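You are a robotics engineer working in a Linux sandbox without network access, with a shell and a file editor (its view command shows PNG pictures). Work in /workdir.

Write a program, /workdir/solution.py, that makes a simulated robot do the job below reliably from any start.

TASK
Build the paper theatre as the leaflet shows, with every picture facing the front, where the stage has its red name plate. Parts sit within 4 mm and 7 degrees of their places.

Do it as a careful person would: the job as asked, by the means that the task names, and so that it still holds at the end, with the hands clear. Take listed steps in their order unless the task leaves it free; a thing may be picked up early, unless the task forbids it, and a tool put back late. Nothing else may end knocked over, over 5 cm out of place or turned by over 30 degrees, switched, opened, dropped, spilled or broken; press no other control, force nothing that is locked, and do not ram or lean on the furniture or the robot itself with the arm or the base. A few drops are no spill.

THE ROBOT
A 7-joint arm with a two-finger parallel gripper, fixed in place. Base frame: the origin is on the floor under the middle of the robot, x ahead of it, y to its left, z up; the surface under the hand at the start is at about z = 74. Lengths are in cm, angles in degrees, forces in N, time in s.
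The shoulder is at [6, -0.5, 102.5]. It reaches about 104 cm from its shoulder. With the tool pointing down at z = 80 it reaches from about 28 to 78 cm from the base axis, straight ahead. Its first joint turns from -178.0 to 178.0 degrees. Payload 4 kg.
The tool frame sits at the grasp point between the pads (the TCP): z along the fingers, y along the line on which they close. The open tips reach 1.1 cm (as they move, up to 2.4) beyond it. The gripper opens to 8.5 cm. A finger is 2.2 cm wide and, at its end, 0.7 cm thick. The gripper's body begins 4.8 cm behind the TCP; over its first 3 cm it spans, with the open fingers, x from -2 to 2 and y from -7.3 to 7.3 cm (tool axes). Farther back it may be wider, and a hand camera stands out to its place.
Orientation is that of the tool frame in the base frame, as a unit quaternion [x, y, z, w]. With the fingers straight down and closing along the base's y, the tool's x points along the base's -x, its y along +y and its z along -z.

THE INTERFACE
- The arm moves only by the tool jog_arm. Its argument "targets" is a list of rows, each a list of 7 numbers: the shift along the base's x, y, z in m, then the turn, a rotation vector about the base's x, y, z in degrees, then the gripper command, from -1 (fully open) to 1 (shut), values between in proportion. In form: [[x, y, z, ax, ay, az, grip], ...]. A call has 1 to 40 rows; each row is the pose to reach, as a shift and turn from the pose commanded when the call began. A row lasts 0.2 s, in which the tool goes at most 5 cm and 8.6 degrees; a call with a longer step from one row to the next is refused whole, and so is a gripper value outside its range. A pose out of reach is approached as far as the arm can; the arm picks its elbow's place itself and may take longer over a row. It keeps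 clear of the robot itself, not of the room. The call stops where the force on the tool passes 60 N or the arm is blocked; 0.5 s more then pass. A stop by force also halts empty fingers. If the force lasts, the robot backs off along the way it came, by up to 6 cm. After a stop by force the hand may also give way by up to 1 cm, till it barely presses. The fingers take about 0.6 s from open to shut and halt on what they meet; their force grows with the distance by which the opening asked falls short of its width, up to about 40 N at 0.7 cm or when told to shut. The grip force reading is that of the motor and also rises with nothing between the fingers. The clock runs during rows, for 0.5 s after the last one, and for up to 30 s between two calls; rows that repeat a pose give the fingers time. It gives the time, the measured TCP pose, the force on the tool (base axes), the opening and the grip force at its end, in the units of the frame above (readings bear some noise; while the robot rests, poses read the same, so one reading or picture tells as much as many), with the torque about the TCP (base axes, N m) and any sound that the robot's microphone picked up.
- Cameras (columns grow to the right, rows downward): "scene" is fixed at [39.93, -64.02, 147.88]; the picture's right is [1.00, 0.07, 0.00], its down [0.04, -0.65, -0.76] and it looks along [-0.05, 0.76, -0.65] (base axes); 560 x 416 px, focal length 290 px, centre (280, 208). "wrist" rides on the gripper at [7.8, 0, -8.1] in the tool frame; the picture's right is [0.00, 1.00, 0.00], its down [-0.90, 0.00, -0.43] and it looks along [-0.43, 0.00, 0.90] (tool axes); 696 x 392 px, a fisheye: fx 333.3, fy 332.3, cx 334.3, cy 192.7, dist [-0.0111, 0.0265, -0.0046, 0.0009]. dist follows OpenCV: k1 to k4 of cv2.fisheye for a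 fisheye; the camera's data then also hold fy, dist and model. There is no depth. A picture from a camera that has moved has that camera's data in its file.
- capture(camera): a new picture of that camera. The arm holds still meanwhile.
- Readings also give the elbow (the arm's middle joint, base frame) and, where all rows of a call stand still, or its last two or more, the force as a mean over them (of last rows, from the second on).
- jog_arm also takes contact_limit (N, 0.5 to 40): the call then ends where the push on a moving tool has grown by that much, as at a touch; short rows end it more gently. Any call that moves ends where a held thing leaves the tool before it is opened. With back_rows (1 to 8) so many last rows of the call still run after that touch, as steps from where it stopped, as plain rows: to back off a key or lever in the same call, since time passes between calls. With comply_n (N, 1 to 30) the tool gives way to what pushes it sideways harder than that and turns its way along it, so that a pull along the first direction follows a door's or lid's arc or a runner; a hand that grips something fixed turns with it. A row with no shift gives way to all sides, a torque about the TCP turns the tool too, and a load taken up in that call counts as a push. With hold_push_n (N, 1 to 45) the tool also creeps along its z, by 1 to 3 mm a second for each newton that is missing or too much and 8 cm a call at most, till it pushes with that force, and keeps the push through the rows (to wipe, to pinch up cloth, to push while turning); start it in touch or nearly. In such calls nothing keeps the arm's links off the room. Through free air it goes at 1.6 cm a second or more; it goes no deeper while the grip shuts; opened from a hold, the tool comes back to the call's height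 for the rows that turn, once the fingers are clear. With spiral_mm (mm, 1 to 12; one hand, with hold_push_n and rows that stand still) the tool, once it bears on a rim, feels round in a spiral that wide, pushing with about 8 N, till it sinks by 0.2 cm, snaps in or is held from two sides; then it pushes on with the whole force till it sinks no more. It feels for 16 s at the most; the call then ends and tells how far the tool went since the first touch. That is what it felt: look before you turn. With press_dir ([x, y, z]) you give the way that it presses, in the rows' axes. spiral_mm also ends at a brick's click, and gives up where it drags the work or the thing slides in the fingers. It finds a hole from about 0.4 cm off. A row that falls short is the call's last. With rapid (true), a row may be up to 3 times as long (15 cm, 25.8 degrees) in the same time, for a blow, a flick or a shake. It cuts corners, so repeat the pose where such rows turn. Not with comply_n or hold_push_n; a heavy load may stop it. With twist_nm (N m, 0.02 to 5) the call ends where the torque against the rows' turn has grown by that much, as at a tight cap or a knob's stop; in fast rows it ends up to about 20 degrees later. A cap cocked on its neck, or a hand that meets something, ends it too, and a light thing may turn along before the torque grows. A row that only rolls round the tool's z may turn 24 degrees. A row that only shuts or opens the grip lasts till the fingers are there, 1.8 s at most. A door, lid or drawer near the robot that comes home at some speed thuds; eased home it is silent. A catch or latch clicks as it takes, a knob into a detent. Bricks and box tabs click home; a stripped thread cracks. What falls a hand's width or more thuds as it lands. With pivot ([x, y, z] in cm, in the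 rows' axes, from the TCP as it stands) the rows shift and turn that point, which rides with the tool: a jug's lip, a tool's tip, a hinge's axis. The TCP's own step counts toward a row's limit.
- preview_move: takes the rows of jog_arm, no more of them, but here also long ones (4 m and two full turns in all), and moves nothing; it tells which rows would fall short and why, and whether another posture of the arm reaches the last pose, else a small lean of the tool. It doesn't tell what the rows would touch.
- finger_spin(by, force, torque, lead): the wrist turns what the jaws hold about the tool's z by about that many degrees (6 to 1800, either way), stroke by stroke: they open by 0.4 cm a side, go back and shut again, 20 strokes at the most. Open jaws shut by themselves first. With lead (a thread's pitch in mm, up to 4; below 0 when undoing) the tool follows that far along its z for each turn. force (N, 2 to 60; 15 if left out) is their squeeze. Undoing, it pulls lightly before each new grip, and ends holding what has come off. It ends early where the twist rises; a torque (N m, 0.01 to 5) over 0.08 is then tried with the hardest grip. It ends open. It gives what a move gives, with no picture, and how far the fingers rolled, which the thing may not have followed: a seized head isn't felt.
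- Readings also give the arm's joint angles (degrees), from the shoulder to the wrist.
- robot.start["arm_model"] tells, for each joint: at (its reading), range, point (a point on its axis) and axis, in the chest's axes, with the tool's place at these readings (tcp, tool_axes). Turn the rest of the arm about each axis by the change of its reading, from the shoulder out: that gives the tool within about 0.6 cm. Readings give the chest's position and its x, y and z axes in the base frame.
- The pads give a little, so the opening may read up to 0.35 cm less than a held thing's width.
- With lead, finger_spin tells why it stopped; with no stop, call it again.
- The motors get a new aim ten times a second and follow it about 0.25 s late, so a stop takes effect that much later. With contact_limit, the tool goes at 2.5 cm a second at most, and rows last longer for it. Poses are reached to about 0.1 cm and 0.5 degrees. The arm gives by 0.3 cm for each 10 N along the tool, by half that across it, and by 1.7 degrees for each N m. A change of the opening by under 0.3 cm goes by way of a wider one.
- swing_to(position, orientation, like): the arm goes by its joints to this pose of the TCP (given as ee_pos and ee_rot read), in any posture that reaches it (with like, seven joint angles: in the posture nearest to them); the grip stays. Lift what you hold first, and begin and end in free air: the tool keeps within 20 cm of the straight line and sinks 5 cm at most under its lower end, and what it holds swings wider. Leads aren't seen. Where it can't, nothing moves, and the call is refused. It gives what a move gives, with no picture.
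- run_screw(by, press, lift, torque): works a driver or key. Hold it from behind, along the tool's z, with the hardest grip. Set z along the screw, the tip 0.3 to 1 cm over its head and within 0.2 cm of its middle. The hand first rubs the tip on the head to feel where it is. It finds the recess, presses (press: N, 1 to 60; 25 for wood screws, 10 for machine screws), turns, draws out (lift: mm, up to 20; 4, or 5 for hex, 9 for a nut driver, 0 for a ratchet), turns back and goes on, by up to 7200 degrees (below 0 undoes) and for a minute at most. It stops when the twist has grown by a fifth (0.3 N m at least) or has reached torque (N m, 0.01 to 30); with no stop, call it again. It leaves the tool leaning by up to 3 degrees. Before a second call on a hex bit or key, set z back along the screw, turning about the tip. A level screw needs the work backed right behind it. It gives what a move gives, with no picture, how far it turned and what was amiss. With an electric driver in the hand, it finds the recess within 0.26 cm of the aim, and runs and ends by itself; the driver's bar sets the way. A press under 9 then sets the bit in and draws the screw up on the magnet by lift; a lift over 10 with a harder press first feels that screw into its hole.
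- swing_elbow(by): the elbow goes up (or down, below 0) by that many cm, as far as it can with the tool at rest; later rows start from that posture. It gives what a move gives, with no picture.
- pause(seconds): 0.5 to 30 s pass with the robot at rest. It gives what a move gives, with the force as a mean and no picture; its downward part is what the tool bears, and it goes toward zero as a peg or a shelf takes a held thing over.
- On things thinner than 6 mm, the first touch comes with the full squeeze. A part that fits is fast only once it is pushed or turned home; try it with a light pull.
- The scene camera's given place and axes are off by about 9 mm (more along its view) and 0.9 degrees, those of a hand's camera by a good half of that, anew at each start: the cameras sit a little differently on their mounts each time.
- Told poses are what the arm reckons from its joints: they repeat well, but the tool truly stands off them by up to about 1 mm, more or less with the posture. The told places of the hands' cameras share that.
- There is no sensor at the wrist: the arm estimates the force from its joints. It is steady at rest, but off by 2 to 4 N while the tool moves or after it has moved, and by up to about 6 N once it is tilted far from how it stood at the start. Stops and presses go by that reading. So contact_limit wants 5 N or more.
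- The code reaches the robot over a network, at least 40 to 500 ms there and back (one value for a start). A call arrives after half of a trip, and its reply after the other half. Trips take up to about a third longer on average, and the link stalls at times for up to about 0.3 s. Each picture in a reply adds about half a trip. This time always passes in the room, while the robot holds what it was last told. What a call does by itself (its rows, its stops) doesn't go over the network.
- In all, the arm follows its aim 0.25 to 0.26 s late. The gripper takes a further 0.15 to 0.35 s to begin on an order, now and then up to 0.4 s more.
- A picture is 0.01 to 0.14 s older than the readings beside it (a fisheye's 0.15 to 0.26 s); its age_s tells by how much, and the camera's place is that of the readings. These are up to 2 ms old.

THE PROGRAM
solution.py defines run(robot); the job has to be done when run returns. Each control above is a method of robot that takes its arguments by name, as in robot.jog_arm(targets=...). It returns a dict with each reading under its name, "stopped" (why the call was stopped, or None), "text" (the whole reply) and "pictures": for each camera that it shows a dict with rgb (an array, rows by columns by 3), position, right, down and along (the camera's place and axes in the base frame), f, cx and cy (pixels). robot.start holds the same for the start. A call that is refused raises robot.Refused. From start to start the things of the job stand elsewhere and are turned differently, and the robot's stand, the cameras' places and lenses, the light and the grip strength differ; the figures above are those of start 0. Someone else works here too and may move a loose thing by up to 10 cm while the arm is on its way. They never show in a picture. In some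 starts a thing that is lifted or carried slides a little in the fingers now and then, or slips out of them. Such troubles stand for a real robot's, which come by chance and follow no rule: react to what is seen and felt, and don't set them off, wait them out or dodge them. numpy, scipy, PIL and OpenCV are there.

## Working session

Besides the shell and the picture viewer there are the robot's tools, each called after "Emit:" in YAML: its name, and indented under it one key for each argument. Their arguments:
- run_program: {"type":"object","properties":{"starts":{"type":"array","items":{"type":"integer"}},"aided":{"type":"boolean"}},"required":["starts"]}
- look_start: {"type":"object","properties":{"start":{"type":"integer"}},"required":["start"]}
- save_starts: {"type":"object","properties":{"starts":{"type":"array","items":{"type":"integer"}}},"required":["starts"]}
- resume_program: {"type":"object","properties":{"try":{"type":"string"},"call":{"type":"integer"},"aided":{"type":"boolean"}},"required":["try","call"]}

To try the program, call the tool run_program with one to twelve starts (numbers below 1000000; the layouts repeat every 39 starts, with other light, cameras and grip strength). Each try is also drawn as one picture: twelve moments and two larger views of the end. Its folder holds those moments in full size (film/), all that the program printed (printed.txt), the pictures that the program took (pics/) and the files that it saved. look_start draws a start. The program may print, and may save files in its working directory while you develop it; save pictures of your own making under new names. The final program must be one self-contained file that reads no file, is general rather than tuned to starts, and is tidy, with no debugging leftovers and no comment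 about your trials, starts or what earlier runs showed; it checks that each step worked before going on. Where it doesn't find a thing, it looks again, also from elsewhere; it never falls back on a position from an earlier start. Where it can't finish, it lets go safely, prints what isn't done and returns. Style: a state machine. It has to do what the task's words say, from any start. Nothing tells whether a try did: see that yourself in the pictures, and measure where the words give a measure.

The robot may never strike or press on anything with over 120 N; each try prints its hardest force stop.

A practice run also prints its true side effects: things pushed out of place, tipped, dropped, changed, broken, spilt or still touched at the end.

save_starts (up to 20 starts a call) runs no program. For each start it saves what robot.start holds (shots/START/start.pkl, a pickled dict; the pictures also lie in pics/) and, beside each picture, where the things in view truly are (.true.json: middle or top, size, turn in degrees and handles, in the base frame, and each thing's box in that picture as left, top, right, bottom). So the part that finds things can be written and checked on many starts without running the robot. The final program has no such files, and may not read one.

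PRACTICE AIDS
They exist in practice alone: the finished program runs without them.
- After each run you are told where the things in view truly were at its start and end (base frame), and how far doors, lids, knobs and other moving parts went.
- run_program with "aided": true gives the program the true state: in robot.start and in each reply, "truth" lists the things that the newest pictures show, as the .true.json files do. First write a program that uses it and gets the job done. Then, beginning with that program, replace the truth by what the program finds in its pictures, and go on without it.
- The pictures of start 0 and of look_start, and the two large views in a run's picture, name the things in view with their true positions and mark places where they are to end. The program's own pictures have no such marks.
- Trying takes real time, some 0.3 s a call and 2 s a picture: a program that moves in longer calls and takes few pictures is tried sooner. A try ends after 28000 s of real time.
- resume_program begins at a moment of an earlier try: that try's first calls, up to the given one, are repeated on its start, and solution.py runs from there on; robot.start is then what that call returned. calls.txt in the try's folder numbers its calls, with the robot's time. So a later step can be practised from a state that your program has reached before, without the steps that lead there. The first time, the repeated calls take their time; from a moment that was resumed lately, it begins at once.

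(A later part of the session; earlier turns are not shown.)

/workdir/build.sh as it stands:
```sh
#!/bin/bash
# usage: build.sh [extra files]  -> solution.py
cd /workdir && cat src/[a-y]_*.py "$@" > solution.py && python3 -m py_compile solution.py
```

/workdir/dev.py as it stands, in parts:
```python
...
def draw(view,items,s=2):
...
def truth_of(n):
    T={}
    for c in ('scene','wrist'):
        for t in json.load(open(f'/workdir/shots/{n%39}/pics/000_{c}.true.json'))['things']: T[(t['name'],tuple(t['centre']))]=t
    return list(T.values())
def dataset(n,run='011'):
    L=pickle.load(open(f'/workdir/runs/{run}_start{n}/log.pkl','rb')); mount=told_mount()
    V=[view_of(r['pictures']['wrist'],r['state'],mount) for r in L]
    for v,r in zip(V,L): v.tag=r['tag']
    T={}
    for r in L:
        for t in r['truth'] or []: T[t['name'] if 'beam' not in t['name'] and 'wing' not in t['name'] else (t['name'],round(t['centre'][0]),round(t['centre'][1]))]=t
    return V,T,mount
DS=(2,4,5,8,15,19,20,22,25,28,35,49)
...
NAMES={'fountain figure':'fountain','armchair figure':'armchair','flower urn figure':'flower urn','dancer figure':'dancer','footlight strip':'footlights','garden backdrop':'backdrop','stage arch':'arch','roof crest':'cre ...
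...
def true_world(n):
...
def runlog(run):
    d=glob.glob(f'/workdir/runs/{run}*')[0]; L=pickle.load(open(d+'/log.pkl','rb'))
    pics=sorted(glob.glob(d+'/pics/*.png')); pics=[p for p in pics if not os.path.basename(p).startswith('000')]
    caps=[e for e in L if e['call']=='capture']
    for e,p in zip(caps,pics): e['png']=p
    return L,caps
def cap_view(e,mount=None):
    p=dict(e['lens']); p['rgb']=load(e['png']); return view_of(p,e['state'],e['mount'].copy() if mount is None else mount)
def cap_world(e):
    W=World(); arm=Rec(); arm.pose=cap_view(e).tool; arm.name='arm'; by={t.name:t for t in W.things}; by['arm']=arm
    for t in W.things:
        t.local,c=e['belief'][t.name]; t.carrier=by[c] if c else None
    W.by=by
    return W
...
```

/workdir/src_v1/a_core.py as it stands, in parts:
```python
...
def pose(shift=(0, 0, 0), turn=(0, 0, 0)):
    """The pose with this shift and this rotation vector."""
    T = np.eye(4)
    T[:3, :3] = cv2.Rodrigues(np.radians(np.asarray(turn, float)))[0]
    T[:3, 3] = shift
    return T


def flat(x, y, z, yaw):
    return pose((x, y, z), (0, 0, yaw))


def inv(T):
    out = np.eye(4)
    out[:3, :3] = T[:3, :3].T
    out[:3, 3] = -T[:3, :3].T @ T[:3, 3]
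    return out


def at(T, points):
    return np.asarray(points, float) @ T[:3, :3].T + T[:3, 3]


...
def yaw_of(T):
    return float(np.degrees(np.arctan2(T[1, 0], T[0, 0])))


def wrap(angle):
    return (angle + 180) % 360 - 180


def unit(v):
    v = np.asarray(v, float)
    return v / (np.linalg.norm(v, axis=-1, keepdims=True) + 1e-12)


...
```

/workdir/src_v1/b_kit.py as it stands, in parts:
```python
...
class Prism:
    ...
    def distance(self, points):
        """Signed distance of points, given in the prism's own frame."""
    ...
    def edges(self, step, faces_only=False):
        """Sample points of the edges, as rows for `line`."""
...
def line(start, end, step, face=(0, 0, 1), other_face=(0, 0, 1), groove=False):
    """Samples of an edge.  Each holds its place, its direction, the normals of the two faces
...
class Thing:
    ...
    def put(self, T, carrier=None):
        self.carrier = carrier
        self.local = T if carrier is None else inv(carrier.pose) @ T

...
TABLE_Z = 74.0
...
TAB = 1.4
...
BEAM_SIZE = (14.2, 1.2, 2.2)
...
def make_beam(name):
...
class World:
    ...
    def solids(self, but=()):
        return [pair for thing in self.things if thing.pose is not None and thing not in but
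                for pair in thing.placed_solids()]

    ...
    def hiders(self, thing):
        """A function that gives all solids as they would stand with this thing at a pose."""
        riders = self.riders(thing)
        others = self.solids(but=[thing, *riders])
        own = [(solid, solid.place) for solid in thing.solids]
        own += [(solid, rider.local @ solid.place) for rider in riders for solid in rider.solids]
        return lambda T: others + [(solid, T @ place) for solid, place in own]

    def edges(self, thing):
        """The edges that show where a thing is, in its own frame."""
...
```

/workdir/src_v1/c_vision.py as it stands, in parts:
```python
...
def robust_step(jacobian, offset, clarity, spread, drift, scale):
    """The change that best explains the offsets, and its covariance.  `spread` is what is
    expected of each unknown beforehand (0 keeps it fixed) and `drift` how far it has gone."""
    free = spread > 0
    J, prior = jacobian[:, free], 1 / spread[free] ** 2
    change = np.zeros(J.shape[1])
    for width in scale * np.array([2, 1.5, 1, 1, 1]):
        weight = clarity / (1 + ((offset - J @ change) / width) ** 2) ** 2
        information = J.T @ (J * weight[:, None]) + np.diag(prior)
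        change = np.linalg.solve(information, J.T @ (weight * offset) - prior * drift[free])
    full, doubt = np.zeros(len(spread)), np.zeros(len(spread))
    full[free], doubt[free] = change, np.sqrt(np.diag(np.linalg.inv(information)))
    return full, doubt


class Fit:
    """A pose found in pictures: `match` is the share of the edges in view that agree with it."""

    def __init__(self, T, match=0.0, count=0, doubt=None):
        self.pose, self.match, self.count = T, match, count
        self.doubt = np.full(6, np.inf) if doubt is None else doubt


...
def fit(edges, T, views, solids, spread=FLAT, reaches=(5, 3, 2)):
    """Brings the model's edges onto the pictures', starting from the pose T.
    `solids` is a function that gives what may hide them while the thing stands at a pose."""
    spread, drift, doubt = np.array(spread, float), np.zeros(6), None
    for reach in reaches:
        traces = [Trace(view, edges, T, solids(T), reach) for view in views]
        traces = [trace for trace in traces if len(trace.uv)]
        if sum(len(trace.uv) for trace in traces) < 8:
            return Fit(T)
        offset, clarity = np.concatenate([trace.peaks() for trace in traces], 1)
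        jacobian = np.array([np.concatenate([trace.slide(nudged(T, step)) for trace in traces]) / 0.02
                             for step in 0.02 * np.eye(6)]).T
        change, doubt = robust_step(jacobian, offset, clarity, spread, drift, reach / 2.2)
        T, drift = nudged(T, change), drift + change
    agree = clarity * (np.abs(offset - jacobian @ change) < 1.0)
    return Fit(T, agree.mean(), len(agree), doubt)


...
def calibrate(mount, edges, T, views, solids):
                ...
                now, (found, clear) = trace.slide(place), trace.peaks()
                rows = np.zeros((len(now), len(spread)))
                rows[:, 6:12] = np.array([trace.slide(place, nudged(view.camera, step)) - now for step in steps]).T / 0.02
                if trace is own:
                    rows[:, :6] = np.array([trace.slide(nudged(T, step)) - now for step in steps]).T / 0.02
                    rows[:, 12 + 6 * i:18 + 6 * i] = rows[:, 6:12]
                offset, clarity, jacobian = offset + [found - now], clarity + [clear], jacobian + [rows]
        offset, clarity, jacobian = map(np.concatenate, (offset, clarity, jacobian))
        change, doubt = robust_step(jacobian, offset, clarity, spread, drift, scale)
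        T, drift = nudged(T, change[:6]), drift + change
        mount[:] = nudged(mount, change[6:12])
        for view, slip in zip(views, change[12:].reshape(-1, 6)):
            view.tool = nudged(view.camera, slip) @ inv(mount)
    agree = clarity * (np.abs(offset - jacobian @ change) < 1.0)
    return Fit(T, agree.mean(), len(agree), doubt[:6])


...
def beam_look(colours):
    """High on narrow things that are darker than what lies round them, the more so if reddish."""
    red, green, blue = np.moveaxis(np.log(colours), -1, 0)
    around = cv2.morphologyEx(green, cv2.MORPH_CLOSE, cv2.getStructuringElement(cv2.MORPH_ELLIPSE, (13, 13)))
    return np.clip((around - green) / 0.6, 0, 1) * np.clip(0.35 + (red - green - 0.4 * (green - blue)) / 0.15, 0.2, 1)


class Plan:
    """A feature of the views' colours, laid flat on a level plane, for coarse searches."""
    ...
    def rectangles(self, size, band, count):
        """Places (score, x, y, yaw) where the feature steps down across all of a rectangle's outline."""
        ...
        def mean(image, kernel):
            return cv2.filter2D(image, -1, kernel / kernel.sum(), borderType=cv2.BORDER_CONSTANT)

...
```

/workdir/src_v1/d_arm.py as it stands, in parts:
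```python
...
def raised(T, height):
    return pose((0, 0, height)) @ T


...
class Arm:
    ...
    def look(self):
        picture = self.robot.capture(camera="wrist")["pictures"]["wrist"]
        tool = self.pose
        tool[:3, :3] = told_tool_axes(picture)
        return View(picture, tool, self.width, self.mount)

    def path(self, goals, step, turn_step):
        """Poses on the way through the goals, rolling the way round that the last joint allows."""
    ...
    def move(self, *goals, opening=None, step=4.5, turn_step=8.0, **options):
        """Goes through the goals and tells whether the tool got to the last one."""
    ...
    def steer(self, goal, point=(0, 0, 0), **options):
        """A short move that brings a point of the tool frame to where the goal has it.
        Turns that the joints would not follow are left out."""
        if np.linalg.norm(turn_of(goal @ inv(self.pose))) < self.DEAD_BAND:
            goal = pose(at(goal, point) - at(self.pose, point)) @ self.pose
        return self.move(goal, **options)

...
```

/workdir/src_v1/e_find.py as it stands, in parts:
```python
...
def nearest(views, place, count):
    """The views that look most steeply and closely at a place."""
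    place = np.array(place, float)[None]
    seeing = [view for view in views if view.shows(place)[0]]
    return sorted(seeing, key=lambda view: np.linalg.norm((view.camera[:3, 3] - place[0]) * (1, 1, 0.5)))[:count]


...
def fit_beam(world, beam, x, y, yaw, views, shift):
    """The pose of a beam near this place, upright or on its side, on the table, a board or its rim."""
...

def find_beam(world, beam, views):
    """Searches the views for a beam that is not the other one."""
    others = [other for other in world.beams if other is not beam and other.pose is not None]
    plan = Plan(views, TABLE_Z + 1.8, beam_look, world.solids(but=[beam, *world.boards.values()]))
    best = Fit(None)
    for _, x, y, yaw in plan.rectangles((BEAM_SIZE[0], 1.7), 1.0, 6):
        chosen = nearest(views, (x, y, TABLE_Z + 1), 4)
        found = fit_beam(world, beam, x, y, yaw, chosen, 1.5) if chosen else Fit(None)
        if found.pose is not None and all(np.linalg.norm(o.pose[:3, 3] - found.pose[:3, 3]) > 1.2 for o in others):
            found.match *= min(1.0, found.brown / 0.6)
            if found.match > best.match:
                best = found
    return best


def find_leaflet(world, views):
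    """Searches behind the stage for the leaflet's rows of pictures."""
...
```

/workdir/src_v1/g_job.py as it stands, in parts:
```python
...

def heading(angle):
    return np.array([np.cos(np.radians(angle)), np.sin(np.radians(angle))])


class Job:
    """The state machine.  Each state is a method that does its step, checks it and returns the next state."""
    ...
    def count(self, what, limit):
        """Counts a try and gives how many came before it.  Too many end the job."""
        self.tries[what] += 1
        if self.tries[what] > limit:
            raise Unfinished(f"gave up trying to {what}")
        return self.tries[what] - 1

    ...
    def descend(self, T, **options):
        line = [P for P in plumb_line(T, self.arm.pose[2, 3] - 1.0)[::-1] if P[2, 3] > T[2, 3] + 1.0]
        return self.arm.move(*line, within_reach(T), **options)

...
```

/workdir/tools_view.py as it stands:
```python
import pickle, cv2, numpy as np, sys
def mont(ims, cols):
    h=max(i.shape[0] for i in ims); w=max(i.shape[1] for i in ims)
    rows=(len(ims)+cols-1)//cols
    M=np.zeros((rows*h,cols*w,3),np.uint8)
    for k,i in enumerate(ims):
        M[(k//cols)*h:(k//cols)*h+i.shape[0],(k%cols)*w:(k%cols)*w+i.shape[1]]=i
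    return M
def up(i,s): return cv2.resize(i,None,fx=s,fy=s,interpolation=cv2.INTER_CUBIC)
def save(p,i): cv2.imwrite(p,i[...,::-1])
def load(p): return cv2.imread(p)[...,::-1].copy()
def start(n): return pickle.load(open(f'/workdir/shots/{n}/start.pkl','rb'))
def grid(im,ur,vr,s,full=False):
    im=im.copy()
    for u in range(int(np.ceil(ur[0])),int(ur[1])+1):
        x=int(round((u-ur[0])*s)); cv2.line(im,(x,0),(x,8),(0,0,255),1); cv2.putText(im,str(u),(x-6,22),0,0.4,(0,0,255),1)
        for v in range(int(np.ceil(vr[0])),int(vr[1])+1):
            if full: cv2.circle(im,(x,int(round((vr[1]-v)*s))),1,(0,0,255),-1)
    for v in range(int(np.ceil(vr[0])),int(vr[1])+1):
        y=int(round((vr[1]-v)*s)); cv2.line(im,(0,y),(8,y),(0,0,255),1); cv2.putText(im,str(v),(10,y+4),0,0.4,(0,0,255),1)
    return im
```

View /workdir/v/a.png

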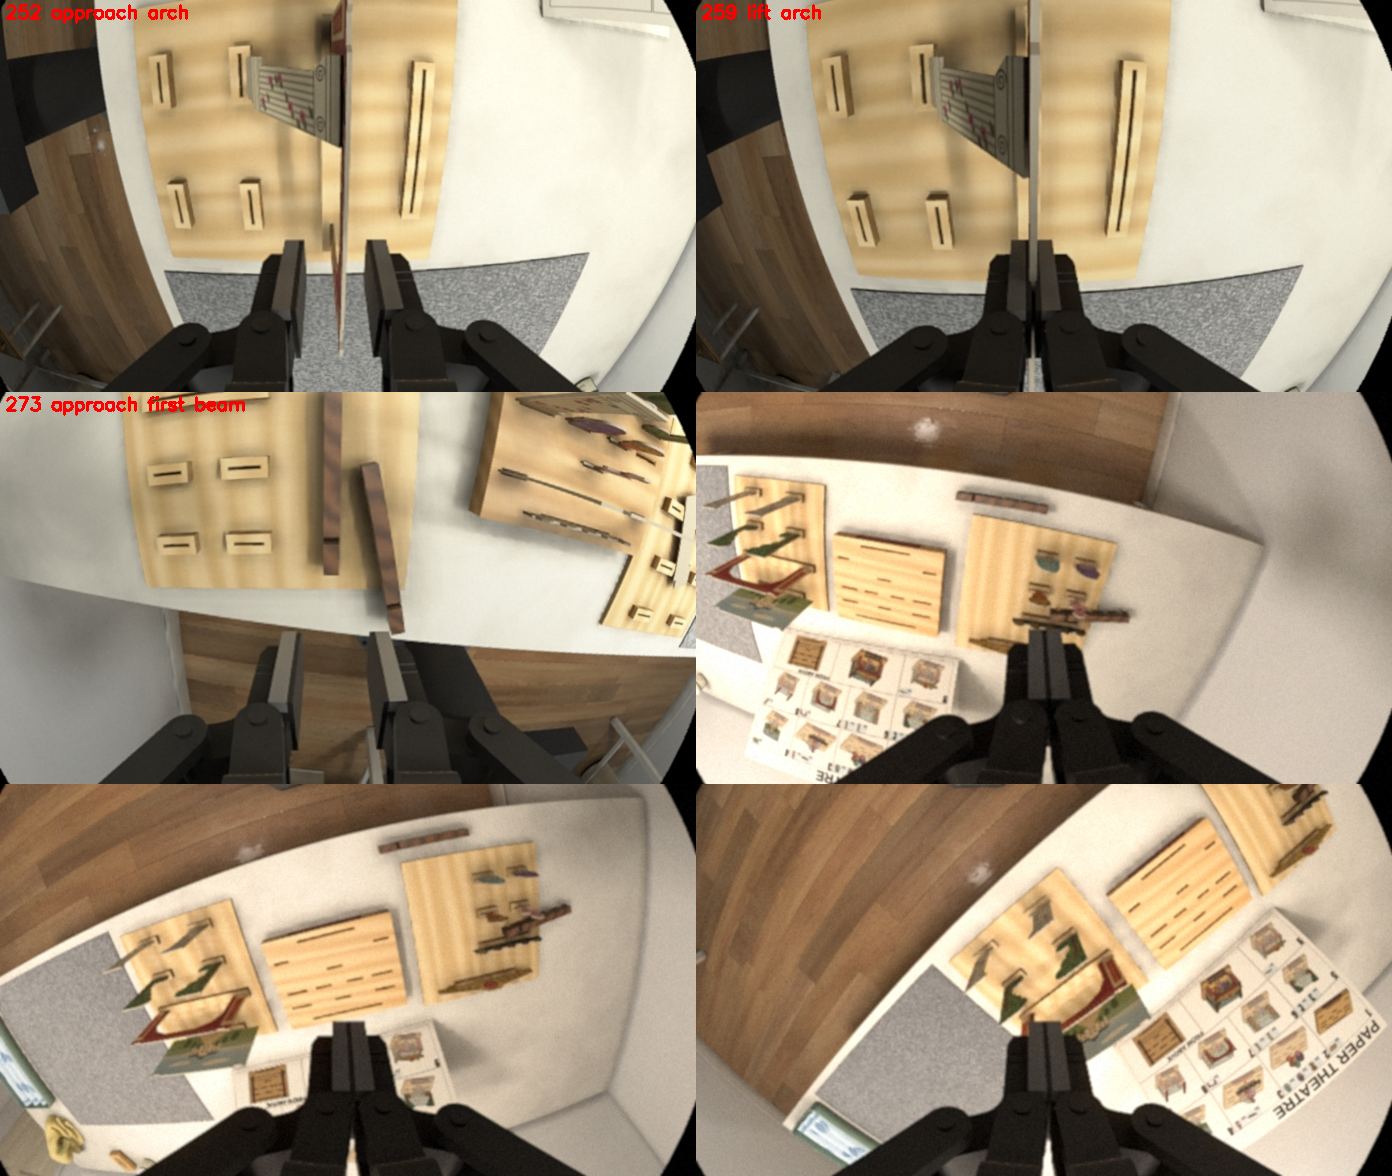

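```bash
cd /workdir && export OMP_NUM_THREADS=1 OPENBLAS_NUM_THREADS=1 && python3 - <<'E'
from dev import *
# all cards of a board share its yaw / fixed offsets?
worst=0
for n in range(39):
    W=true_world(n)
    for t in truth_of(n):
        if t['name'] in NAMES or 'wing' in t['name']:
            cs=[c for c in W.cards if c.pose is not None and (NAMES.get(t['name'])==c.name or t['name'].split()[0] in c.name and 'wing' in t['name'])]
            d=[(np.linalg.norm(at(c.pose,(c.solids[0].low+c.solids[0].high)/2)[:2]-t['centre'][:2]),abs(wrap(yaw_of(c.pose)-t['yaw']))) for c in cs]
            if d and (min(d)[0]>0.35 or min(d)[1]>2): print(n,t['name'],min(d))
L,C=runlog('013_start42')
for e in L:
    if e['thing']=='footlights' and e['n']<125:
        s=e['state']; print(e['n'],e['call'],e['tag'],s['clock'],s['ee_pos'],s['ft_force'],s['width'],s.get('grip_force'),len(e.get('kw',{}).get('targets',[])))
# leaflet finding on the survey views
for run in ('013_start40','013_start42','013_start45','013_start46','013_start48','013_start51','013_start52','013_start53'):
    L,C=runlog(run); e=C[-1]; W=cap_world(e); V=[cap_view(c,e['mount']) for c in C[:4]]
    t0=time.time(); f=find_leaflet(W,V); tr=[t for c in C for t in c['truth'] if t['name']=='leaflet'][0]
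    print(run,'%.2f'%f.match,at(f.pose,(0,9.65,0))[:2],'%.0f'%yaw_of(f.pose),tr['centre'],tr['yaw'],'%.1fs'%(time.time()-t0))
E
```

```text
100 jog_arm approach 182.6 [66.3, 34.55, 92.9] [2.1, -1.3, 1.3] 2.21 0.0 10
101 capture approach 182.6 [66.3, 34.55, 92.9] [2.1, -1.3, 1.3] 2.21 0.0 0
102 jog_arm approach 184.8 [66.32, 34.5, 81.89] [1.4, -3.2, 0.7] 2.21 0.1 4
103 capture approach 184.8 [66.32, 34.5, 81.89] [1.4, -3.2, 0.7] 2.21 0.1 0
104 jog_arm grip 186.9 [66.31, 34.61, 79.73] [-1.6, -0.5, 0.1] 2.21 0.1 2
105 jog_arm grip 187.9 [66.22, 34.62, 79.06] [1.0, -0.5, -0.4] 2.21 0.2 1
106 capture grip 187.9 [66.22, 34.62, 79.06] [1.0, -0.5, -0.4] 2.21 0.2 0
107 jog_arm grip 189.8 [66.25, 34.58, 79.13] [2.7, 0.2, -0.6] 0.2 17.5 1
108 capture grip 189.8 [66.25, 34.58, 79.13] [2.7, 0.2, -0.6] 0.2 17.5 0
109 jog_arm lift 191.7 [66.23, 34.59, 81.14] [0.3, -2.3, 0.2] 0.2 17.5 4
110 capture lift 191.7 [66.23, 34.59, 81.14] [0.3, -2.3, 0.2] 0.2 17.5 0
111 jog_arm carry 198.6 [69.74, 5.07, 94.8] [0.4, -1.9, 1.5] 0.2 16.5 28
112 capture carry 198.6 [69.74, 5.07, 94.8] [0.4, -1.9, 1.5] 0.2 16.5 0
113 jog_arm align 200.8 [69.73, 5.11, 81.79] [0.5, -1.9, 0.6] 0.2 17.2 4
114 capture align 200.8 [69.73, 5.11, 81.79] [0.5, -1.9, 0.6] 0.2 17.2 0
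115 jog_arm align 202.2 [69.79, 5.12, 81.33] [1.6, -0.2, -0.9] 0.2 16.9 1
116 capture align 202.2 [69.79, 5.12, 81.33] [1.6, -0.2, -0.9] 0.2 16.9 0
117 jog_arm align 203.6 [69.79, 5.04, 81.08] [0.1, -2.1, 1.2] 0.2 17.3 1
118 jog_arm insert 205.3 [69.79, 5.05, 80.83] [1.5, -1.4, 1.8] 0.2 17.2 7
119 capture insert 205.3 [69.79, 5.05, 80.83] [1.5, -1.4, 1.8] 0.2 17.2 0
120 jog_arm insert 206.6 [69.79, 5.03, 81.81] [0.0, -0.6, 0.2] 0.2 17.1 1
121 jog_arm align 207.6 [69.86, 5.05, 81.85] [0.6, -1.5, 1.6] 0.2 16.9 1
122 capture align 207.6 [69.86, 5.05, 81.85] [0.6, -1.5, 1.6] 0.2 16.9 0
123 jog_arm align 209.1 [69.73, 5.15, 81.23] [0.3, 0.6, 1.7] 0.2 16.9 1
124 capture align 209.1 [69.73, 5.15, 81.23] [0.3, 0.6, 1.7] 0.2 16.9 0
013_start40 1.89 [90.671 21.429] -93 [90.8, 21.4, 87.3] -92.0 0.5s
013_start42 2.42 [89.805  4.546] -90 [91.2, 4.6, 87.3] -92.0 0.6s
013_start45 2.80 [83.948 -4.013] -93 [84.1, -3.5, 87.3] -96.0 0.5s
013_start46 2.06 [85.442 27.486] -88 [84.5, 27.3, 87.3] -85.0 0.5s
013_start48 2.80 [78.615 11.43 ] -91 [78.8, 11.4, 87.3] -92.0 0.5s
013_start51 2.00 [88.612 -5.517] -89 [89.3, -6.1, 87.3] -87.0 0.5s
013_start52 2.73 [82.84  -6.051] -95 [84.0, -6.4, 87.3] -99.0 0.5s
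013_start53 2.79 [79.398 -2.217] -82 [80.3, -2.1, 87.3] -84.0 0.6s
```

```bash
cd /workdir && export OMP_NUM_THREADS=1 OPENBLAS_NUM_THREADS=1 && cat > ex4.py <<'E'

import pickle
def restore(robot, run, n):
    L = pickle.load(open(f'/workdir/runs/{run}/log.pkl', 'rb'))
    e = [e for e in L if e['call'] == 'capture' and e['n'] <= n + 1][-1]
    job = Job(robot); by = {t.name: t for t in job.world.things}; by['arm'] = job.arm
    for t in job.world.things:
        t.local, c = e['belief'][t.name]; t.carrier = by[c] if c else None
        if c == 'arm': job.held = t
    job.arm.mount[:] = e['mount']
    job.arm.grip = [x for x in L if x['call'] == 'jog_arm' and x['n'] <= n][-1]['kw']['targets'][-1][6]
    return job
def run(robot):
    job = restore(robot, '013_start42', 111); arm = job.arm; W = job.world; card = job.held
    goal = lambda: W.stage.pose @ card.seat @ inv(card.local)
    foot = card.local[:3, 3]
    def measure():
        arm.reading = robot.pause(seconds=0.5)
        v = arm.look(); T = W.stage.pose.copy(); T[2, 3] = 74
        f = fit(W.edges(W.stage), T, [v], W.hiders(W.stage), (1, 1, .1, .1, .1, 3), (6, 4, 3, 2))
        P = flat(0, 0, 0, yaw_of(f.pose)); P[:3, 3] = at(f.pose, card.seat[:3, 3]) - at(P, card.seat[:3, 3])
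        W.stage.put(P); return (inv(P @ card.seat) @ card.pose)[:3, 3], f.match
    job.descend(raised(goal(), TAB + 1.2))
    for limit, zig, off in [(8, 0, 0), (18, 0, 0), (18, 0, .08), (18, 0, -.08), (18, 0, .16), (18, 0, -.16), (10, .12, .08), (10, .12, -.08), (10, .12, .16), (10, .12, -.16), (25, 0, .13), (25, 0, -.13)]:
        side = W.stage.pose[:3, 1]
        for gap in (0.7, 0.25):
            measure(); arm.steer(pose(side * off) @ raised(goal(), TAB + gap), foot)
        d, m = measure(); before = W.stage.pose.copy(); start = arm.pose
        if zig:
            way = [pose(side * zig * s) @ raised(start, -z) for s, z in ((0, .2), (1, .27), (-1, .37), (1, .47), (0, .6), (0, d[2] + .1))]
        else: way = [raised(start, -d[2] - .1)]
        arm.move(*way, step=0.25, contact_limit=float(limit)); st = bool(arm.reading['stopped']); F = arm.reading['ft_force']
        d2, m2 = measure()
        print('lim %d zig %.2f off %+.2f: before y%+.2f x%+.2f m%.2f -> y%+.2f z%.2f stop %d F%s stage %+.2f' % (limit, zig, off, d[1], d[0], m, d2[1], d2[2], st, F, (inv(before) @ W.stage.pose)[1, 3]))
        arm.move(raised(arm.pose, TAB + 1.2 - d2[2]), step=0.7)
E
./build.sh ex4.py
```

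```text
(no output)
```

Emit:
resume_program:
  try: "013_start42"
  call: 111

```text
start 42: the program ran to its end; ended at 357 s after 145 calls; force stops 0; side effects: pt lights is still touched; picture: runs/015_start42/film.png
truly, at the start (base frame, cm): theatre stage middle [62.5, 5.3, 75.3], turned 89.0 degrees; fountain figure middle [54.1, 31.5, 78.2], turned -91.0 degrees; armchair figure middle [54.2, 37.9, 78.0], turned -91.0 degrees; flower urn figure middle [60.1, 31.5, 78.0], turned -91.0 degrees; dancer figure middle [60.2, 37.9, 78.7], turned -91.0 degrees; footlight strip middle [66.1, 34.6, 76.7], turned -91.0 degrees; garden backdrop middle [69.6, -20.0, 81.2], turned -88.0 degrees; tree wing middle [56.0, -15.4, 81.0], turned -88.0 degrees; tree wing middle [56.4, -25.6, 81.0], turned -88.0 degrees; column wing middle [49.2, -15.1, 81.0], turned -88.0 degrees; column wing middle [49.6, -26.5, 81.0], turned -88.0 degrees; stage arch middle [62.7, -20.3, 81.2], turned -88.0 degrees; roof beam middle [46.4, 16.3, 75.1], turned -173.0 degrees; roof beam middle [58.9, 20.6, 75.9], turned -91.0 degrees; roof crest middle [72.5, 30.3, 77.2], turned -91.0 degrees; scenery board middle [59.6, -20.4, 74.9], turned -88.0 degrees
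truly, at the end (base frame, cm): theatre stage middle [62.1, 5.1, 75.3], turned 89.0 degrees; fountain figure middle [57.9, 5.2, 78.7], turned 89.0 degrees; armchair figure middle [60.7, 2.6, 78.4], turned 89.0 degrees; flower urn figure middle [60.8, 7.7, 78.4], turned 89.0 degrees; dancer figure middle [60.3, 37.9, 78.7], turned -91.0 degrees; footlight strip middle [69.3, 4.9, 79.8], turned 89.0 degrees; garden backdrop middle [69.6, -20.0, 81.2], turned -88.0 degrees; tree wing middle [56.0, -15.4, 81.0], turned -88.0 degrees; tree wing middle [56.4, -25.6, 81.0], turned -88.0 degrees; column wing middle [49.2, -15.1, 81.0], turned -88.0 degrees; column wing middle [49.6, -26.5, 81.0], turned -88.0 degrees; stage arch middle [62.7, -20.3, 81.2], turned -88.0 degrees; roof beam middle [46.4, 16.3, 75.1], turned -173.0 degrees; roof beam middle [59.0, 20.6, 75.9], turned -91.0 degrees; roof crest middle [72.7, 30.3, 77.2], turned -91.0 degrees; leaflet middle [91.2, 4.6, 87.3], turned -92.0 degrees
lim 8 zig 0.00 off +0.00: before y+0.01 x+0.04 m0.91 -> y+0.01 z0.10 stop 0 F[0.7, -1.4, 5.0] stage -0.02
lim 18 zig 0.00 off +0.00: before y+0.03 x+0.02 m0.89 -> y-0.01 z0.10 stop 0 F[-1.3, -1.5, 3.5] stage +0.04
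lim 18 zig 0.00 off +0.08: before y+0.06 x-0.04 m0.91 -> y+0.02 z0.10 stop 0 F[-0.9, -0.9, 5.1] stage +0.02
lim 18 zig 0.00 off -0.08: before y-0.13 x+0.02 m0.91 -> y-0.10 z1.41 stop 1 F[1.6, -2.1, 2.4] stage +0.01
lim 18 zig 0.00 off +0.16: before y+0.17 x+0.03 m0.91 -> y+0.06 z0.10 stop 0 F[3.1, -0.8, 4.1] stage +0.00
lim 18 zig 0.00 off -0.16: before y-0.17 x-0.04 m0.91 -> y-0.15 z1.44 stop 1 F[-2.2, -1.1, 1.3] stage +0.00
lim 10 zig 0.12 off +0.08: before y+0.11 x-0.01 m0.91 -> y+0.04 z0.09 stop 0 F[2.6, -0.7, 4.4] stage +0.03
lim 10 zig 0.12 off -0.08: before y-0.06 x-0.00 m0.91 -> y-0.02 z0.09 stop 0 F[-3.4, -1.1, 7.0] stage +0.00
lim 10 zig 0.12 off +0.16: before y+0.19 x-0.01 m0.90 -> y+0.06 z0.09 stop 0 F[1.8, 0.1, 6.1] stage +0.03
lim 10 zig 0.12 off -0.16: before y-0.21 x+0.03 m0.92 -> y-0.18 z1.44 stop 1 F[0.5, -1.2, 1.6] stage +0.01
lim 25 zig 0.00 off +0.13: before y+0.14 x+0.02 m0.90 -> y+0.06 z0.10 stop 0 F[3.3, 0.5, 4.7] stage +0.00
lim 25 zig 0.00 off -0.13: before y-0.08 x-0.03 m0.90 -> y-0.00 z-0.07 stop 0 F[-6.6, -1.9, 19.3] stage -0.03
```

```bash
cd /workdir && export OMP_NUM_THREADS=1 OPENBLAS_NUM_THREADS=1 && cat t6.py && python3 - <<'E'
from dev import *
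L,C=runlog('013_start53'); e=[c for c in C if c['tag']=='approach'][0]; W=cap_world(e)
V=[cap_view(c,e['mount']) for c in C[:8]]
print([ (t['centre'],t['yaw']) for c in C[:4] for t in c['truth'] if 'beam' in t['name']][:3], [b.pose[:3,3] for b in W.beams])
b=W.beams[1]; b.local=None
plan = Plan(V, TABLE_Z + 1.8, beam_look, W.solids(but=[b, *W.boards.values()]))
for s,x,y,yaw in plan.rectangles((BEAM_SIZE[0], 1.7), 1.0, 8):
    ch=nearest(V,(x,y,75),4); f=fit_beam(W,b,x,y,yaw,ch,1.5) if ch else Fit(None)
    print('%.2f %.1f %.1f %.0f'%(s,x,y,yaw),len(ch),'m%.2f n%d'%(f.match,f.count),f.pose is not None and ('brown %.2f lead %.2f'%(f.brown,f.lead),f.pose[:3,3]))
im=np.repeat((plan.value*255).astype(np.uint8)[...,None],3,2)
save('v/a.png',mont([load(C[2]['png']),load(C[3]['png']),im[:392]],2))
for run in ('013_start42','013_start46','013_start48','013_start51','013_start52'):
    L,C=runlog(run); ms=[]
    for e in C:
        if e['tag'] in('approach','grip') and 'beam' not in e['thing']:
            W=cap_world(e); c=W.by[e['thing']]
            if c.carrier in W.boards.values(): ms.append(fit(W.edges(c.board),c.board.pose,[cap_view(e)],W.hiders(c.board),(1,1,.1,.1,.1,3),(6,4,3,2)).match)
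    print(run,np.percentile(ms,(0,10,50,100)))
E
```

```text
from dev import *
C=pickle.load(open('cal.pkl','rb'))
for n in map(int,sys.argv[1:]) if sys.argv[1:] else DS:
    V,T,m=dataset(n); W=World(); t=time.time(); S=V[:4]
    def rep(name,f,tr):
        print('  %-14s match %.2f n %d'%(name,f.match,f.count),(f.pose[:2,3]-tr['centre'][:2]).round(1) if tr else f.pose[:2,3],round(wrap(yaw_of(f.pose)-tr['yaw']),1) if tr else yaw_of(f.pose),'t %.1f'%(time.time()-t))
    print(n)
    f=find_slab(W,W.stage,S,False); rep('stage',f,T['theatre stage'])
    m[:]=C[n][0]; W.stage.put(C[n][1])
    for k in (SCENERY,FIGURES):
        f=find_slab(W,W.boards[k],S+V[5:9]); rep(k,f,T.get(k)); W.boards[k].put(f.pose)
    f=find_leaflet(W,V[1:5]); W.leaflet.put(f.pose); f.pose=f.pose@pose((0,9.65,0)); rep('leaflet',f,T.get('leaflet'))
    B=[t for k,t in T.items() if 'beam' in k[0]]
    for b in W.beams:
        f=find_beam(W,b,S+V[5:9]); tr=min(B,key=lambda t:np.linalg.norm(f.pose[:3,3]-t['centre'])); b.put(f.pose)
        print('  beam match %.2f n %d lead %.2f brown %.2f'%(f.match,f.count,f.lead,f.brown),(f.pose[:3,3]-tr['centre']).round(1),'yaw',round(wrap(yaw_of(f.pose)-tr['yaw']-90),1),'tilt',np.degrees(np.arccos(np.clip(f.pose[2,2],-1,1))).round(),tr['tilt'],'t %.1f'%(time.time()-t))
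[([49.3, 46.9, 75.1], 41.0), ([34.6, -9.0, 75.1], 174.0), ([49.3, 46.9, 75.1], 41.0)] [array([49.338, 46.879, 75.1  ]), array([61.288, 25.   , 75.4  ])]
0.68 48.6 46.2 132 3 m0.80 n546 ('brown 1.00 lead 0.15', array([49.283, 46.88 , 75.1  ]))
0.47 60.6 24.2 92 4 m0.50 n542 ('brown 0.34 lead 0.01', array([60.758, 24.917, 75.9  ]))
0.47 45.8 49.8 128 3 m0.49 n518 ('brown 0.80 lead 0.09', array([47.189, 49.283, 75.1  ]))
0.44 51.8 43.0 132 3 m0.46 n543 ('brown 0.69 lead 0.06', array([52.232, 43.419, 75.1  ]))
0.41 53.8 30.6 88 4 m0.54 n214 ('brown 0.00 lead 0.05', array([54.766, 30.886, 73.812]))
0.38 60.6 29.0 88 4 m0.38 n537 ('brown 0.65 lead 0.02', array([61.238, 27.281, 75.4  ]))
0.33 60.6 19.4 88 4 m0.43 n382 ('brown 0.20 lead 0.00', array([60.975, 20.113, 74.6  ]))
0.29 53.8 25.8 92 3 m0.34 n441 ('brown 0.49 lead 0.03', array([54.42 , 27.133, 75.9  ]))
013_start42 [0.739 0.787 0.814 0.855]
013_start46 [0.636 0.678 0.763 0.836]
013_start48 [0.618 0.656 0.795 0.865]
013_start51 [0.633 0.666 0.723 0.833]
013_start52 [0.634 0.683 0.806 0.881]
```

View /workdir/v/a.png

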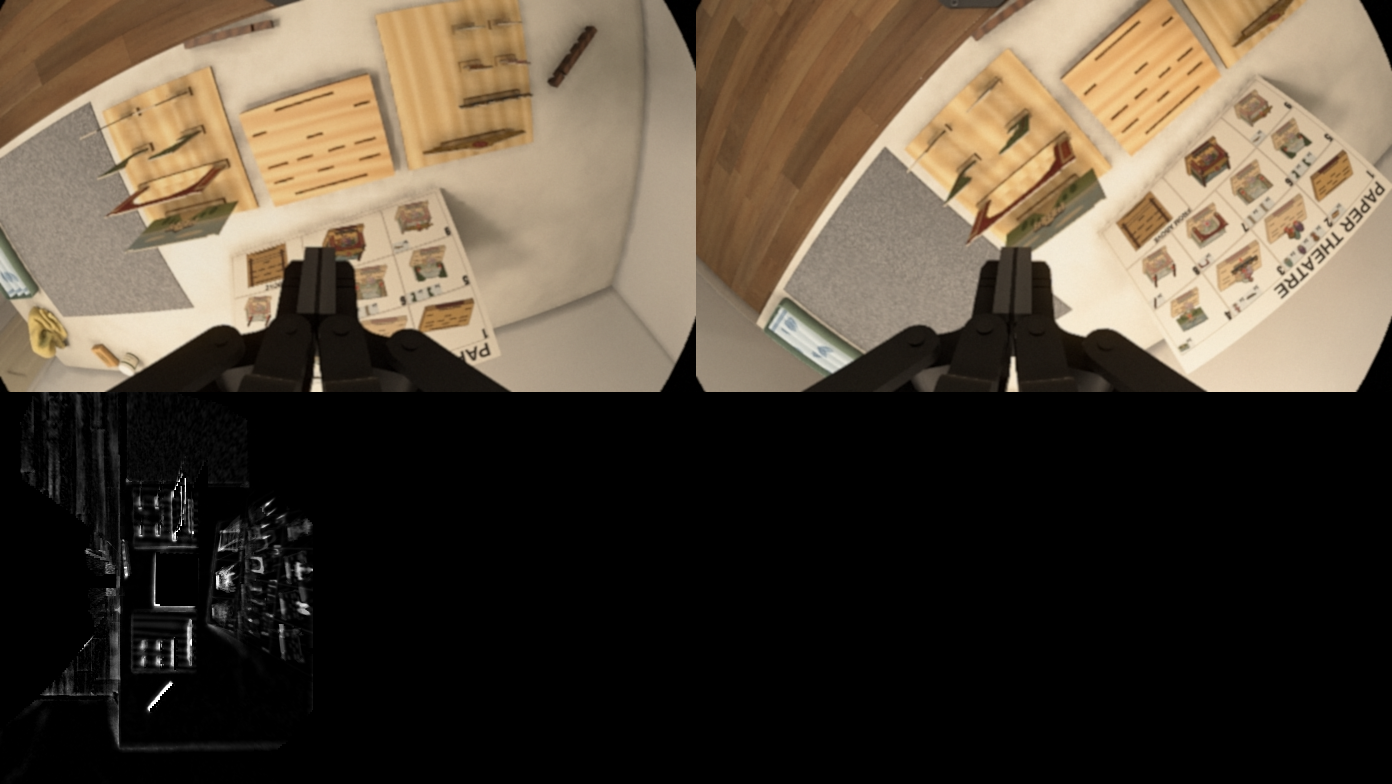

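```bash
cd /workdir && export OMP_NUM_THREADS=1 OPENBLAS_NUM_THREADS=1 && rm -rf src_v2 && cp -r src src_v2 && python3 - <<'E'
import re
def sub(path, old, new):
    s=open(path).read(); assert s.count(old)==1,(path,old,s.count(old)); open(path,'w').write(s.replace(old,new))
sub('src/c_vision.py','''    """High on narrow things that are darker than what lies round them, the more so if reddish."""
    red, green, blue = np.moveaxis(np.log(colours), -1, 0)
    around = cv2.morphologyEx(green, cv2.MORPH_CLOSE, cv2.getStructuringElement(cv2.MORPH_ELLIPSE, (13, 13)))
''','''    """High on things that are darker than what lies on both sides of them, the more so if reddish."""
    red, green, blue = np.moveaxis(np.log(colours), -1, 0)
    strokes = [cv2.line(np.zeros((49, 49), np.uint8), 24 - end, 24 + end, 1)
               for end in np.round([24 * heading(angle) for angle in range(0, 180, 12)]).astype(int)]
    around = np.max([cv2.morphologyEx(green, cv2.MORPH_CLOSE, stroke) for stroke in strokes], axis=0)
''')
sub('src/a_core.py','''def unit(v):''','''def heading(angle):
    return np.array([np.cos(np.radians(angle)), np.sin(np.radians(angle))])


def unit(v):''')
sub('src/c_vision.py','''    """A pose found in pictures: `match` is the share of the edges in view that agree with it."""

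    def __init__(self, T, match=0.0, count=0, doubt=None):
        self.pose, self.match, self.count = T, match, count
        self.doubt = np.full(6, np.inf) if doubt is None else doubt
''','''    """A pose found in pictures.  `match` is the share of the `count` edge samples in view that agree
    with it, and `support` that share among those which tell its place along x, y and z."""

    def __init__(self, T, match=0.0, count=0, support=(0, 0, 0)):
        self.pose, self.match, self.count, self.support = T, match, count, support
''')
sub('src/c_vision.py','''    """The change that best explains the offsets, and its covariance.  `spread` is what is
    expected of each unknown beforehand (0 keeps it fixed) and `drift` how far it has gone."""''','''    """The change that best explains the offsets.  `spread` is what is expected of each
    unknown beforehand (0 keeps it fixed) and `drift` how far it has gone already."""''')
sub('src/c_vision.py','''    full, doubt = np.zeros(len(spread)), np.zeros(len(spread))
    full[free], doubt[free] = change, np.sqrt(np.diag(np.linalg.inv(information)))
    return full, doubt
''','''    full = np.zeros(len(spread))
    full[free] = change
    return full
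''')
sub('src/c_vision.py','''    spread, drift, doubt = np.array(spread, float), np.zeros(6), None''','''    spread, drift = np.array(spread, float), np.zeros(6)''')
sub('src/c_vision.py','''        change, doubt = robust_step(jacobian, offset, clarity, spread, drift, reach / 2.2)''','''        change = robust_step(jacobian, offset, clarity, spread, drift, reach / 2.2)''')
sub('src/c_vision.py','''    return Fit(T, agree.mean(), len(agree), doubt)
''','''    leverage = jacobian[:, :3] ** 2
    return Fit(T, agree.mean(), len(agree), agree @ leverage / (leverage.sum(0) + 1e-9))
''')
sub('src/c_vision.py','''        change, doubt = robust_step(jacobian, offset, clarity, spread, drift, scale)''','''        change = robust_step(jacobian, offset, clarity, spread, drift, scale)''')
sub('src/c_vision.py','''len(agree), doubt[:6])''','''len(agree))''')
sub('src/g_job.py','''def heading(angle):
    return np.array([np.cos(np.radians(angle)), np.sin(np.radians(angle))])


''','')
sub('src/e_find.py','''    for _, x, y, yaw in plan.rectangles((BEAM_SIZE[0], 1.7), 1.0, 6):
        chosen = nearest(views, (x, y, TABLE_Z + 1), 4)
        found = fit_beam(world, beam, x, y, yaw, chosen, 1.5) if chosen else Fit(None)
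        if found.pose is not None and all(np.linalg.norm(o.pose[:3, 3] - found.pose[:3, 3]) > 1.2 for o in others):
''','''    for _, x, y, yaw in plan.rectangles((BEAM_SIZE[0], 1.7), 1.0, 12):
        chosen = nearest(views, (x, y, TABLE_Z + 1), 4)
        if not chosen or overlap(world, beam, flat(x, y, TABLE_Z + 1.7, yaw)) > 0.4:
            continue
        found = fit_beam(world, beam, x, y, yaw, chosen, 1.5)
        if found.pose is not None and overlap(world, beam, found.pose) < 0.15:
''')
sub('src/e_find.py','''def find_beam(world, beam, views):
    """Searches the views for a beam that is not the other one."""
    others = [other for other in world.beams if other is not beam and other.pose is not None]
''','''def overlap(world, beam, T):
    """The share of a beam's length that would be in the way of other things at this pose."""
    axis = at(T, [(x, 0, 0) for x in np.linspace(-7, 7, 29)])
    return np.mean(np.min([solid.distance(at(inv(P), axis)) for solid, P in world.solids(but=[beam])], axis=0) < 0.25)


def find_beam(world, beam, views):
    """Searches the views for a beam that is not the other one."""
''')
E
cat > t17.py <<'E'
from dev import *
def check(tag,W,V,B):
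    t=time.time()
    for b in W.beams: b.local=None; b.carrier=None
    W.leaflet.put(find_leaflet(W,V[:4]).pose); s=tag
    for b in W.beams:
        f=find_beam(W,b,V)
        if f.pose is None: s+=' NONE'; continue
        tr=min(B,key=lambda t:np.linalg.norm(f.pose[:3,3]-t['centre'])); b.put(f.pose)
        s+=' | m%.2f sup%.2f lead %.2f br %.2f d%.1f yaw %.0f'%(f.match,f.support[0],f.lead,f.brown,np.linalg.norm(f.pose[:3,3]-tr['centre']),wrap(yaw_of(f.pose)-tr['yaw']-90))
    g=find_beam(W,make_beam('x'),V)
    print(s,'| third %.2f'%g.match,'t%.0f'%(time.time()-t),flush=True)
for run in sys.argv[1:] or sorted(os.path.basename(d) for d in glob.glob('runs/013*')):
    L,C=runlog(run); e=[c for c in C if c['tag']=='approach'][0]; W=cap_world(e)
    V=[cap_view(c,e['mount']) for c in C[:8]]
    check(run,W,V,[t for c in C[:8] for t in c['truth'] if 'beam' in t['name']])
if not sys.argv[1:]:
  CC=pickle.load(open('cal.pkl','rb'))
  for n in DS:
    V,T,m=dataset(n); m[:]=CC[n][0]; W=true_world(n); check(str(n),W,V[:4]+V[5:9],[t for k,t in T.items() if 'beam' in k[0]])
E
python3 t17.py
```

```text
013_start40 | m0.79 sup0.77 lead 0.23 br 1.00 d0.1 yaw 0 | m0.71 sup0.63 lead 0.22 br 1.00 d0.3 yaw -0 | third 0.46 t11
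013_start42 | m0.83 sup0.89 lead 0.35 br 1.00 d0.1 yaw 0 | m0.83 sup0.91 lead 0.35 br 1.00 d0.1 yaw 0 | third 0.51 t17
013_start45 | m0.89 sup0.97 lead 0.18 br 1.00 d0.1 yaw 0 | m0.65 sup0.47 lead 0.36 br 1.00 d0.1 yaw 0 | third 0.17 t10
013_start46 | m0.76 sup0.76 lead 0.30 br 1.00 d0.1 yaw 1 | m0.71 sup0.86 lead 0.24 br 1.00 d0.1 yaw 0 | third 0.45 t13
013_start48 | m0.71 sup0.83 lead 0.31 br 1.00 d0.1 yaw 1 | m0.76 sup0.73 lead 0.09 br 1.00 d0.1 yaw 0 | third 0.38 t12
013_start51 | m0.72 sup0.66 lead 0.22 br 1.00 d0.2 yaw 0 | m0.46 sup0.09 lead 0.00 br 1.00 d87.5 yaw 179 | third 0.38 t12
013_start52 | m0.83 sup0.80 lead 0.11 br 1.00 d0.1 yaw 0 | m0.76 sup0.76 lead 0.35 br 1.00 d0.1 yaw -1 | third 0.15 t16
013_start53 | m0.80 sup0.78 lead 0.15 br 1.00 d0.0 yaw 0 | m0.73 sup0.71 lead 0.32 br 1.00 d0.1 yaw -0 | third 0.25 t10
2 | m0.80 sup0.64 lead 0.33 br 1.00 d0.3 yaw -0 | m0.79 sup0.89 lead 0.12 br 1.00 d0.2 yaw 6 | third 0.40 t10
4 | m0.77 sup0.63 lead 0.39 br 1.00 d0.3 yaw 0 | m0.63 sup0.54 lead 0.20 br 1.00 d0.0 yaw -1 | third 0.44 t12
5 | m0.77 sup0.96 lead 0.20 br 1.00 d0.2 yaw 1 | m0.67 sup0.72 lead 0.26 br 1.00 d0.2 yaw 0 | third 0.36 t10
8 | m0.79 sup0.80 lead 0.27 br 1.00 d0.0 yaw -0 | m0.65 sup0.61 lead 0.09 br 1.00 d0.1 yaw -0 | third 0.42 t11
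15 | m0.83 sup0.97 lead 0.20 br 1.00 d0.1 yaw 158 | m0.76 sup0.71 lead 0.19 br 1.00 d0.1 yaw 0 | third 0.41 t11
19 | m0.70 sup0.78 lead 0.22 br 1.00 d0.0 yaw 0 | m0.65 sup0.57 lead 0.24 br 1.00 d0.1 yaw 1 | third 0.48 t10
20 | m0.56 sup0.56 lead 0.34 br 1.00 d0.6 yaw 0 | m0.77 sup0.84 lead 0.43 br 1.00 d0.2 yaw 0 | third 0.45 t11
22 | m0.86 sup0.92 lead 0.32 br 1.00 d0.1 yaw -0 | m0.80 sup0.97 lead 0.25 br 1.00 d0.1 yaw -0 | third 0.41 t9
25 | m0.81 sup0.83 lead 0.19 br 1.00 d0.0 yaw -0 | m0.73 sup0.75 lead 0.18 br 1.00 d0.0 yaw 31 | third 0.38 t10
28 | m0.88 sup0.82 lead 0.60 br 1.00 d0.1 yaw 0 | m0.83 sup0.69 lead 0.23 br 1.00 d0.1 yaw -0 | third 0.78 t9
35 | m0.80 sup0.74 lead 0.20 br 1.00 d0.1 yaw 1 | m0.73 sup0.81 lead 0.27 br 1.00 d0.1 yaw -0 | third 0.34 t11
49 | m0.80 sup0.77 lead 0.06 br 1.00 d0.0 yaw 3 | m0.71 sup0.77 lead 0.22 br 1.00 d0.1 yaw -1 | third 0.36 t13
```

```bash
cd /workdir && export OMP_NUM_THREADS=1 OPENBLAS_NUM_THREADS=1 && python3 - <<'E'
from dev import *
L,C=runlog('013_start51'); e=[c for c in C if c['tag']=='approach'][0]; W=cap_world(e)
V=[cap_view(c,e['mount']) for c in C[:8]]; W.leaflet.put(find_leaflet(W,V[:4]).pose)
print([b.pose[:3,3] for b in W.beams],[overlap(W,b,b.pose) for b in W.beams],{tuple(t['centre']) for c in C[:8] for t in c['truth'] if 'beam' in t['name']})
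b=W.beams[1]; b.local=None
plan = Plan(V, TABLE_Z + 1.8, beam_look, W.solids(but=[b, *W.boards.values()]))
for s,x,y,yaw in plan.rectangles((BEAM_SIZE[0], 1.7), 1.0, 12):
    ch=nearest(V,(x,y,75),4); f=fit_beam(W,b,x,y,yaw,ch,1.5) if ch else Fit(None)
    print('%.2f %.1f %.1f %.0f ov%.2f'%(s,x,y,yaw,overlap(W,b,flat(x,y,75.7,yaw))),len(ch),'m%.2f n%d'%(f.match,f.count),f.pose is not None and ('brown %.2f lead %.2f ov%.2f'%(f.brown,f.lead,overlap(W,b,f.pose)),f.pose[:3,3]))
im=np.repeat((plan.value*255).astype(np.uint8)[...,None],3,2)
CC=pickle.load(open('cal.pkl','rb'));n=28
V2,T,m=dataset(n); m[:]=CC[n][0]; W=true_world(n); V2=V2[:4]+V2[5:9]
g=find_beam(W,make_beam('x'),V2); print(g.pose[:3,3],g.match,g.lead,g.count,g.support,[b.pose[:3,3] for b in W.beams],[t['centre'] for k,t in T.items() if 'beam' in k[0]])
v=nearest(V2,g.pose[:3,3],1)[0]
save('v/a.png',mont([draw(v,[(b.edges,g.pose,[])],1),up(im[100:300],2)],2))
E
```

```text
[array([46.137, 17.951, 75.1  ]), array([62.78 , 36.351, 75.9  ])] [np.float64(0.0), np.float64(0.0)] {(46.3, 18.0, 75.1), (63.0, 36.4, 75.9)}
0.46 41.8 -31.0 92 ov0.00 4 m0.23 n512 ('brown 1.00 lead 0.00 ov0.00', array([ 42.015, -31.278,  74.6  ]))
0.45 41.8 -37.0 88 ov0.00 4 m0.32 n602 ('brown 1.00 lead 0.00 ov0.00', array([ 42.371, -39.636,  75.1  ]))
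0.44 41.8 -41.8 88 ov0.00 4 m0.33 n584 ('brown 1.00 lead 0.00 ov0.00', array([ 42.411, -43.839,  75.1  ]))
0.43 41.8 -25.8 92 ov0.00 4 m0.22 n566 ('brown 1.00 lead 0.01 ov0.00', array([ 42.48 , -27.163,  75.1  ]))
0.43 41.8 -46.6 92 ov0.00 3 m0.32 n464 ('brown 1.00 lead 0.00 ov0.00', array([ 42.502, -46.751,  75.1  ]))
0.42 41.8 -21.0 92 ov0.00 4 m0.19 n624 ('brown 1.00 lead 0.01 ov0.00', array([ 41.942, -20.083,  74.6  ]))
0.42 71.8 23.4 92 ov1.00 4 m0.34 n651 ('brown 0.50 lead 0.00 ov1.00', array([72.417, 23.05 , 75.4  ]))
0.42 41.8 -16.2 92 ov0.00 4 m0.25 n561 ('brown 1.00 lead 0.01 ov0.00', array([ 42.441, -16.43 ,  75.1  ]))
0.41 71.8 28.2 88 ov0.97 4 m0.43 n456 ('brown 0.00 lead 0.00 ov0.97', array([72.455, 28.267, 75.4  ]))
0.39 41.8 1.0 92 ov0.00 3 m0.38 n417 ('brown 1.00 lead 0.00 ov0.00', array([42.156,  0.299, 75.1  ]))
0.38 41.8 -51.4 92 ov0.00 3 m0.38 n412 ('brown 1.00 lead 0.00 ov0.00', array([ 42.507, -51.819,  75.1  ]))
0.37 42.2 -68.2 92 ov0.00 2 m0.46 n302 ('brown 1.00 lead 0.00 ov0.00', array([ 42.575, -69.377,  75.1  ]))
[ 19.203 -70.085  75.1  ] 0.7770649168566363 0.003755346 151 [0.241 0.954 0.211] [array([30.9, 69. , 75.1]), array([52.7, 29.9, 75.1])] [[30.9, 69.0, 75.1], [52.7, 29.9, 75.1]]
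```

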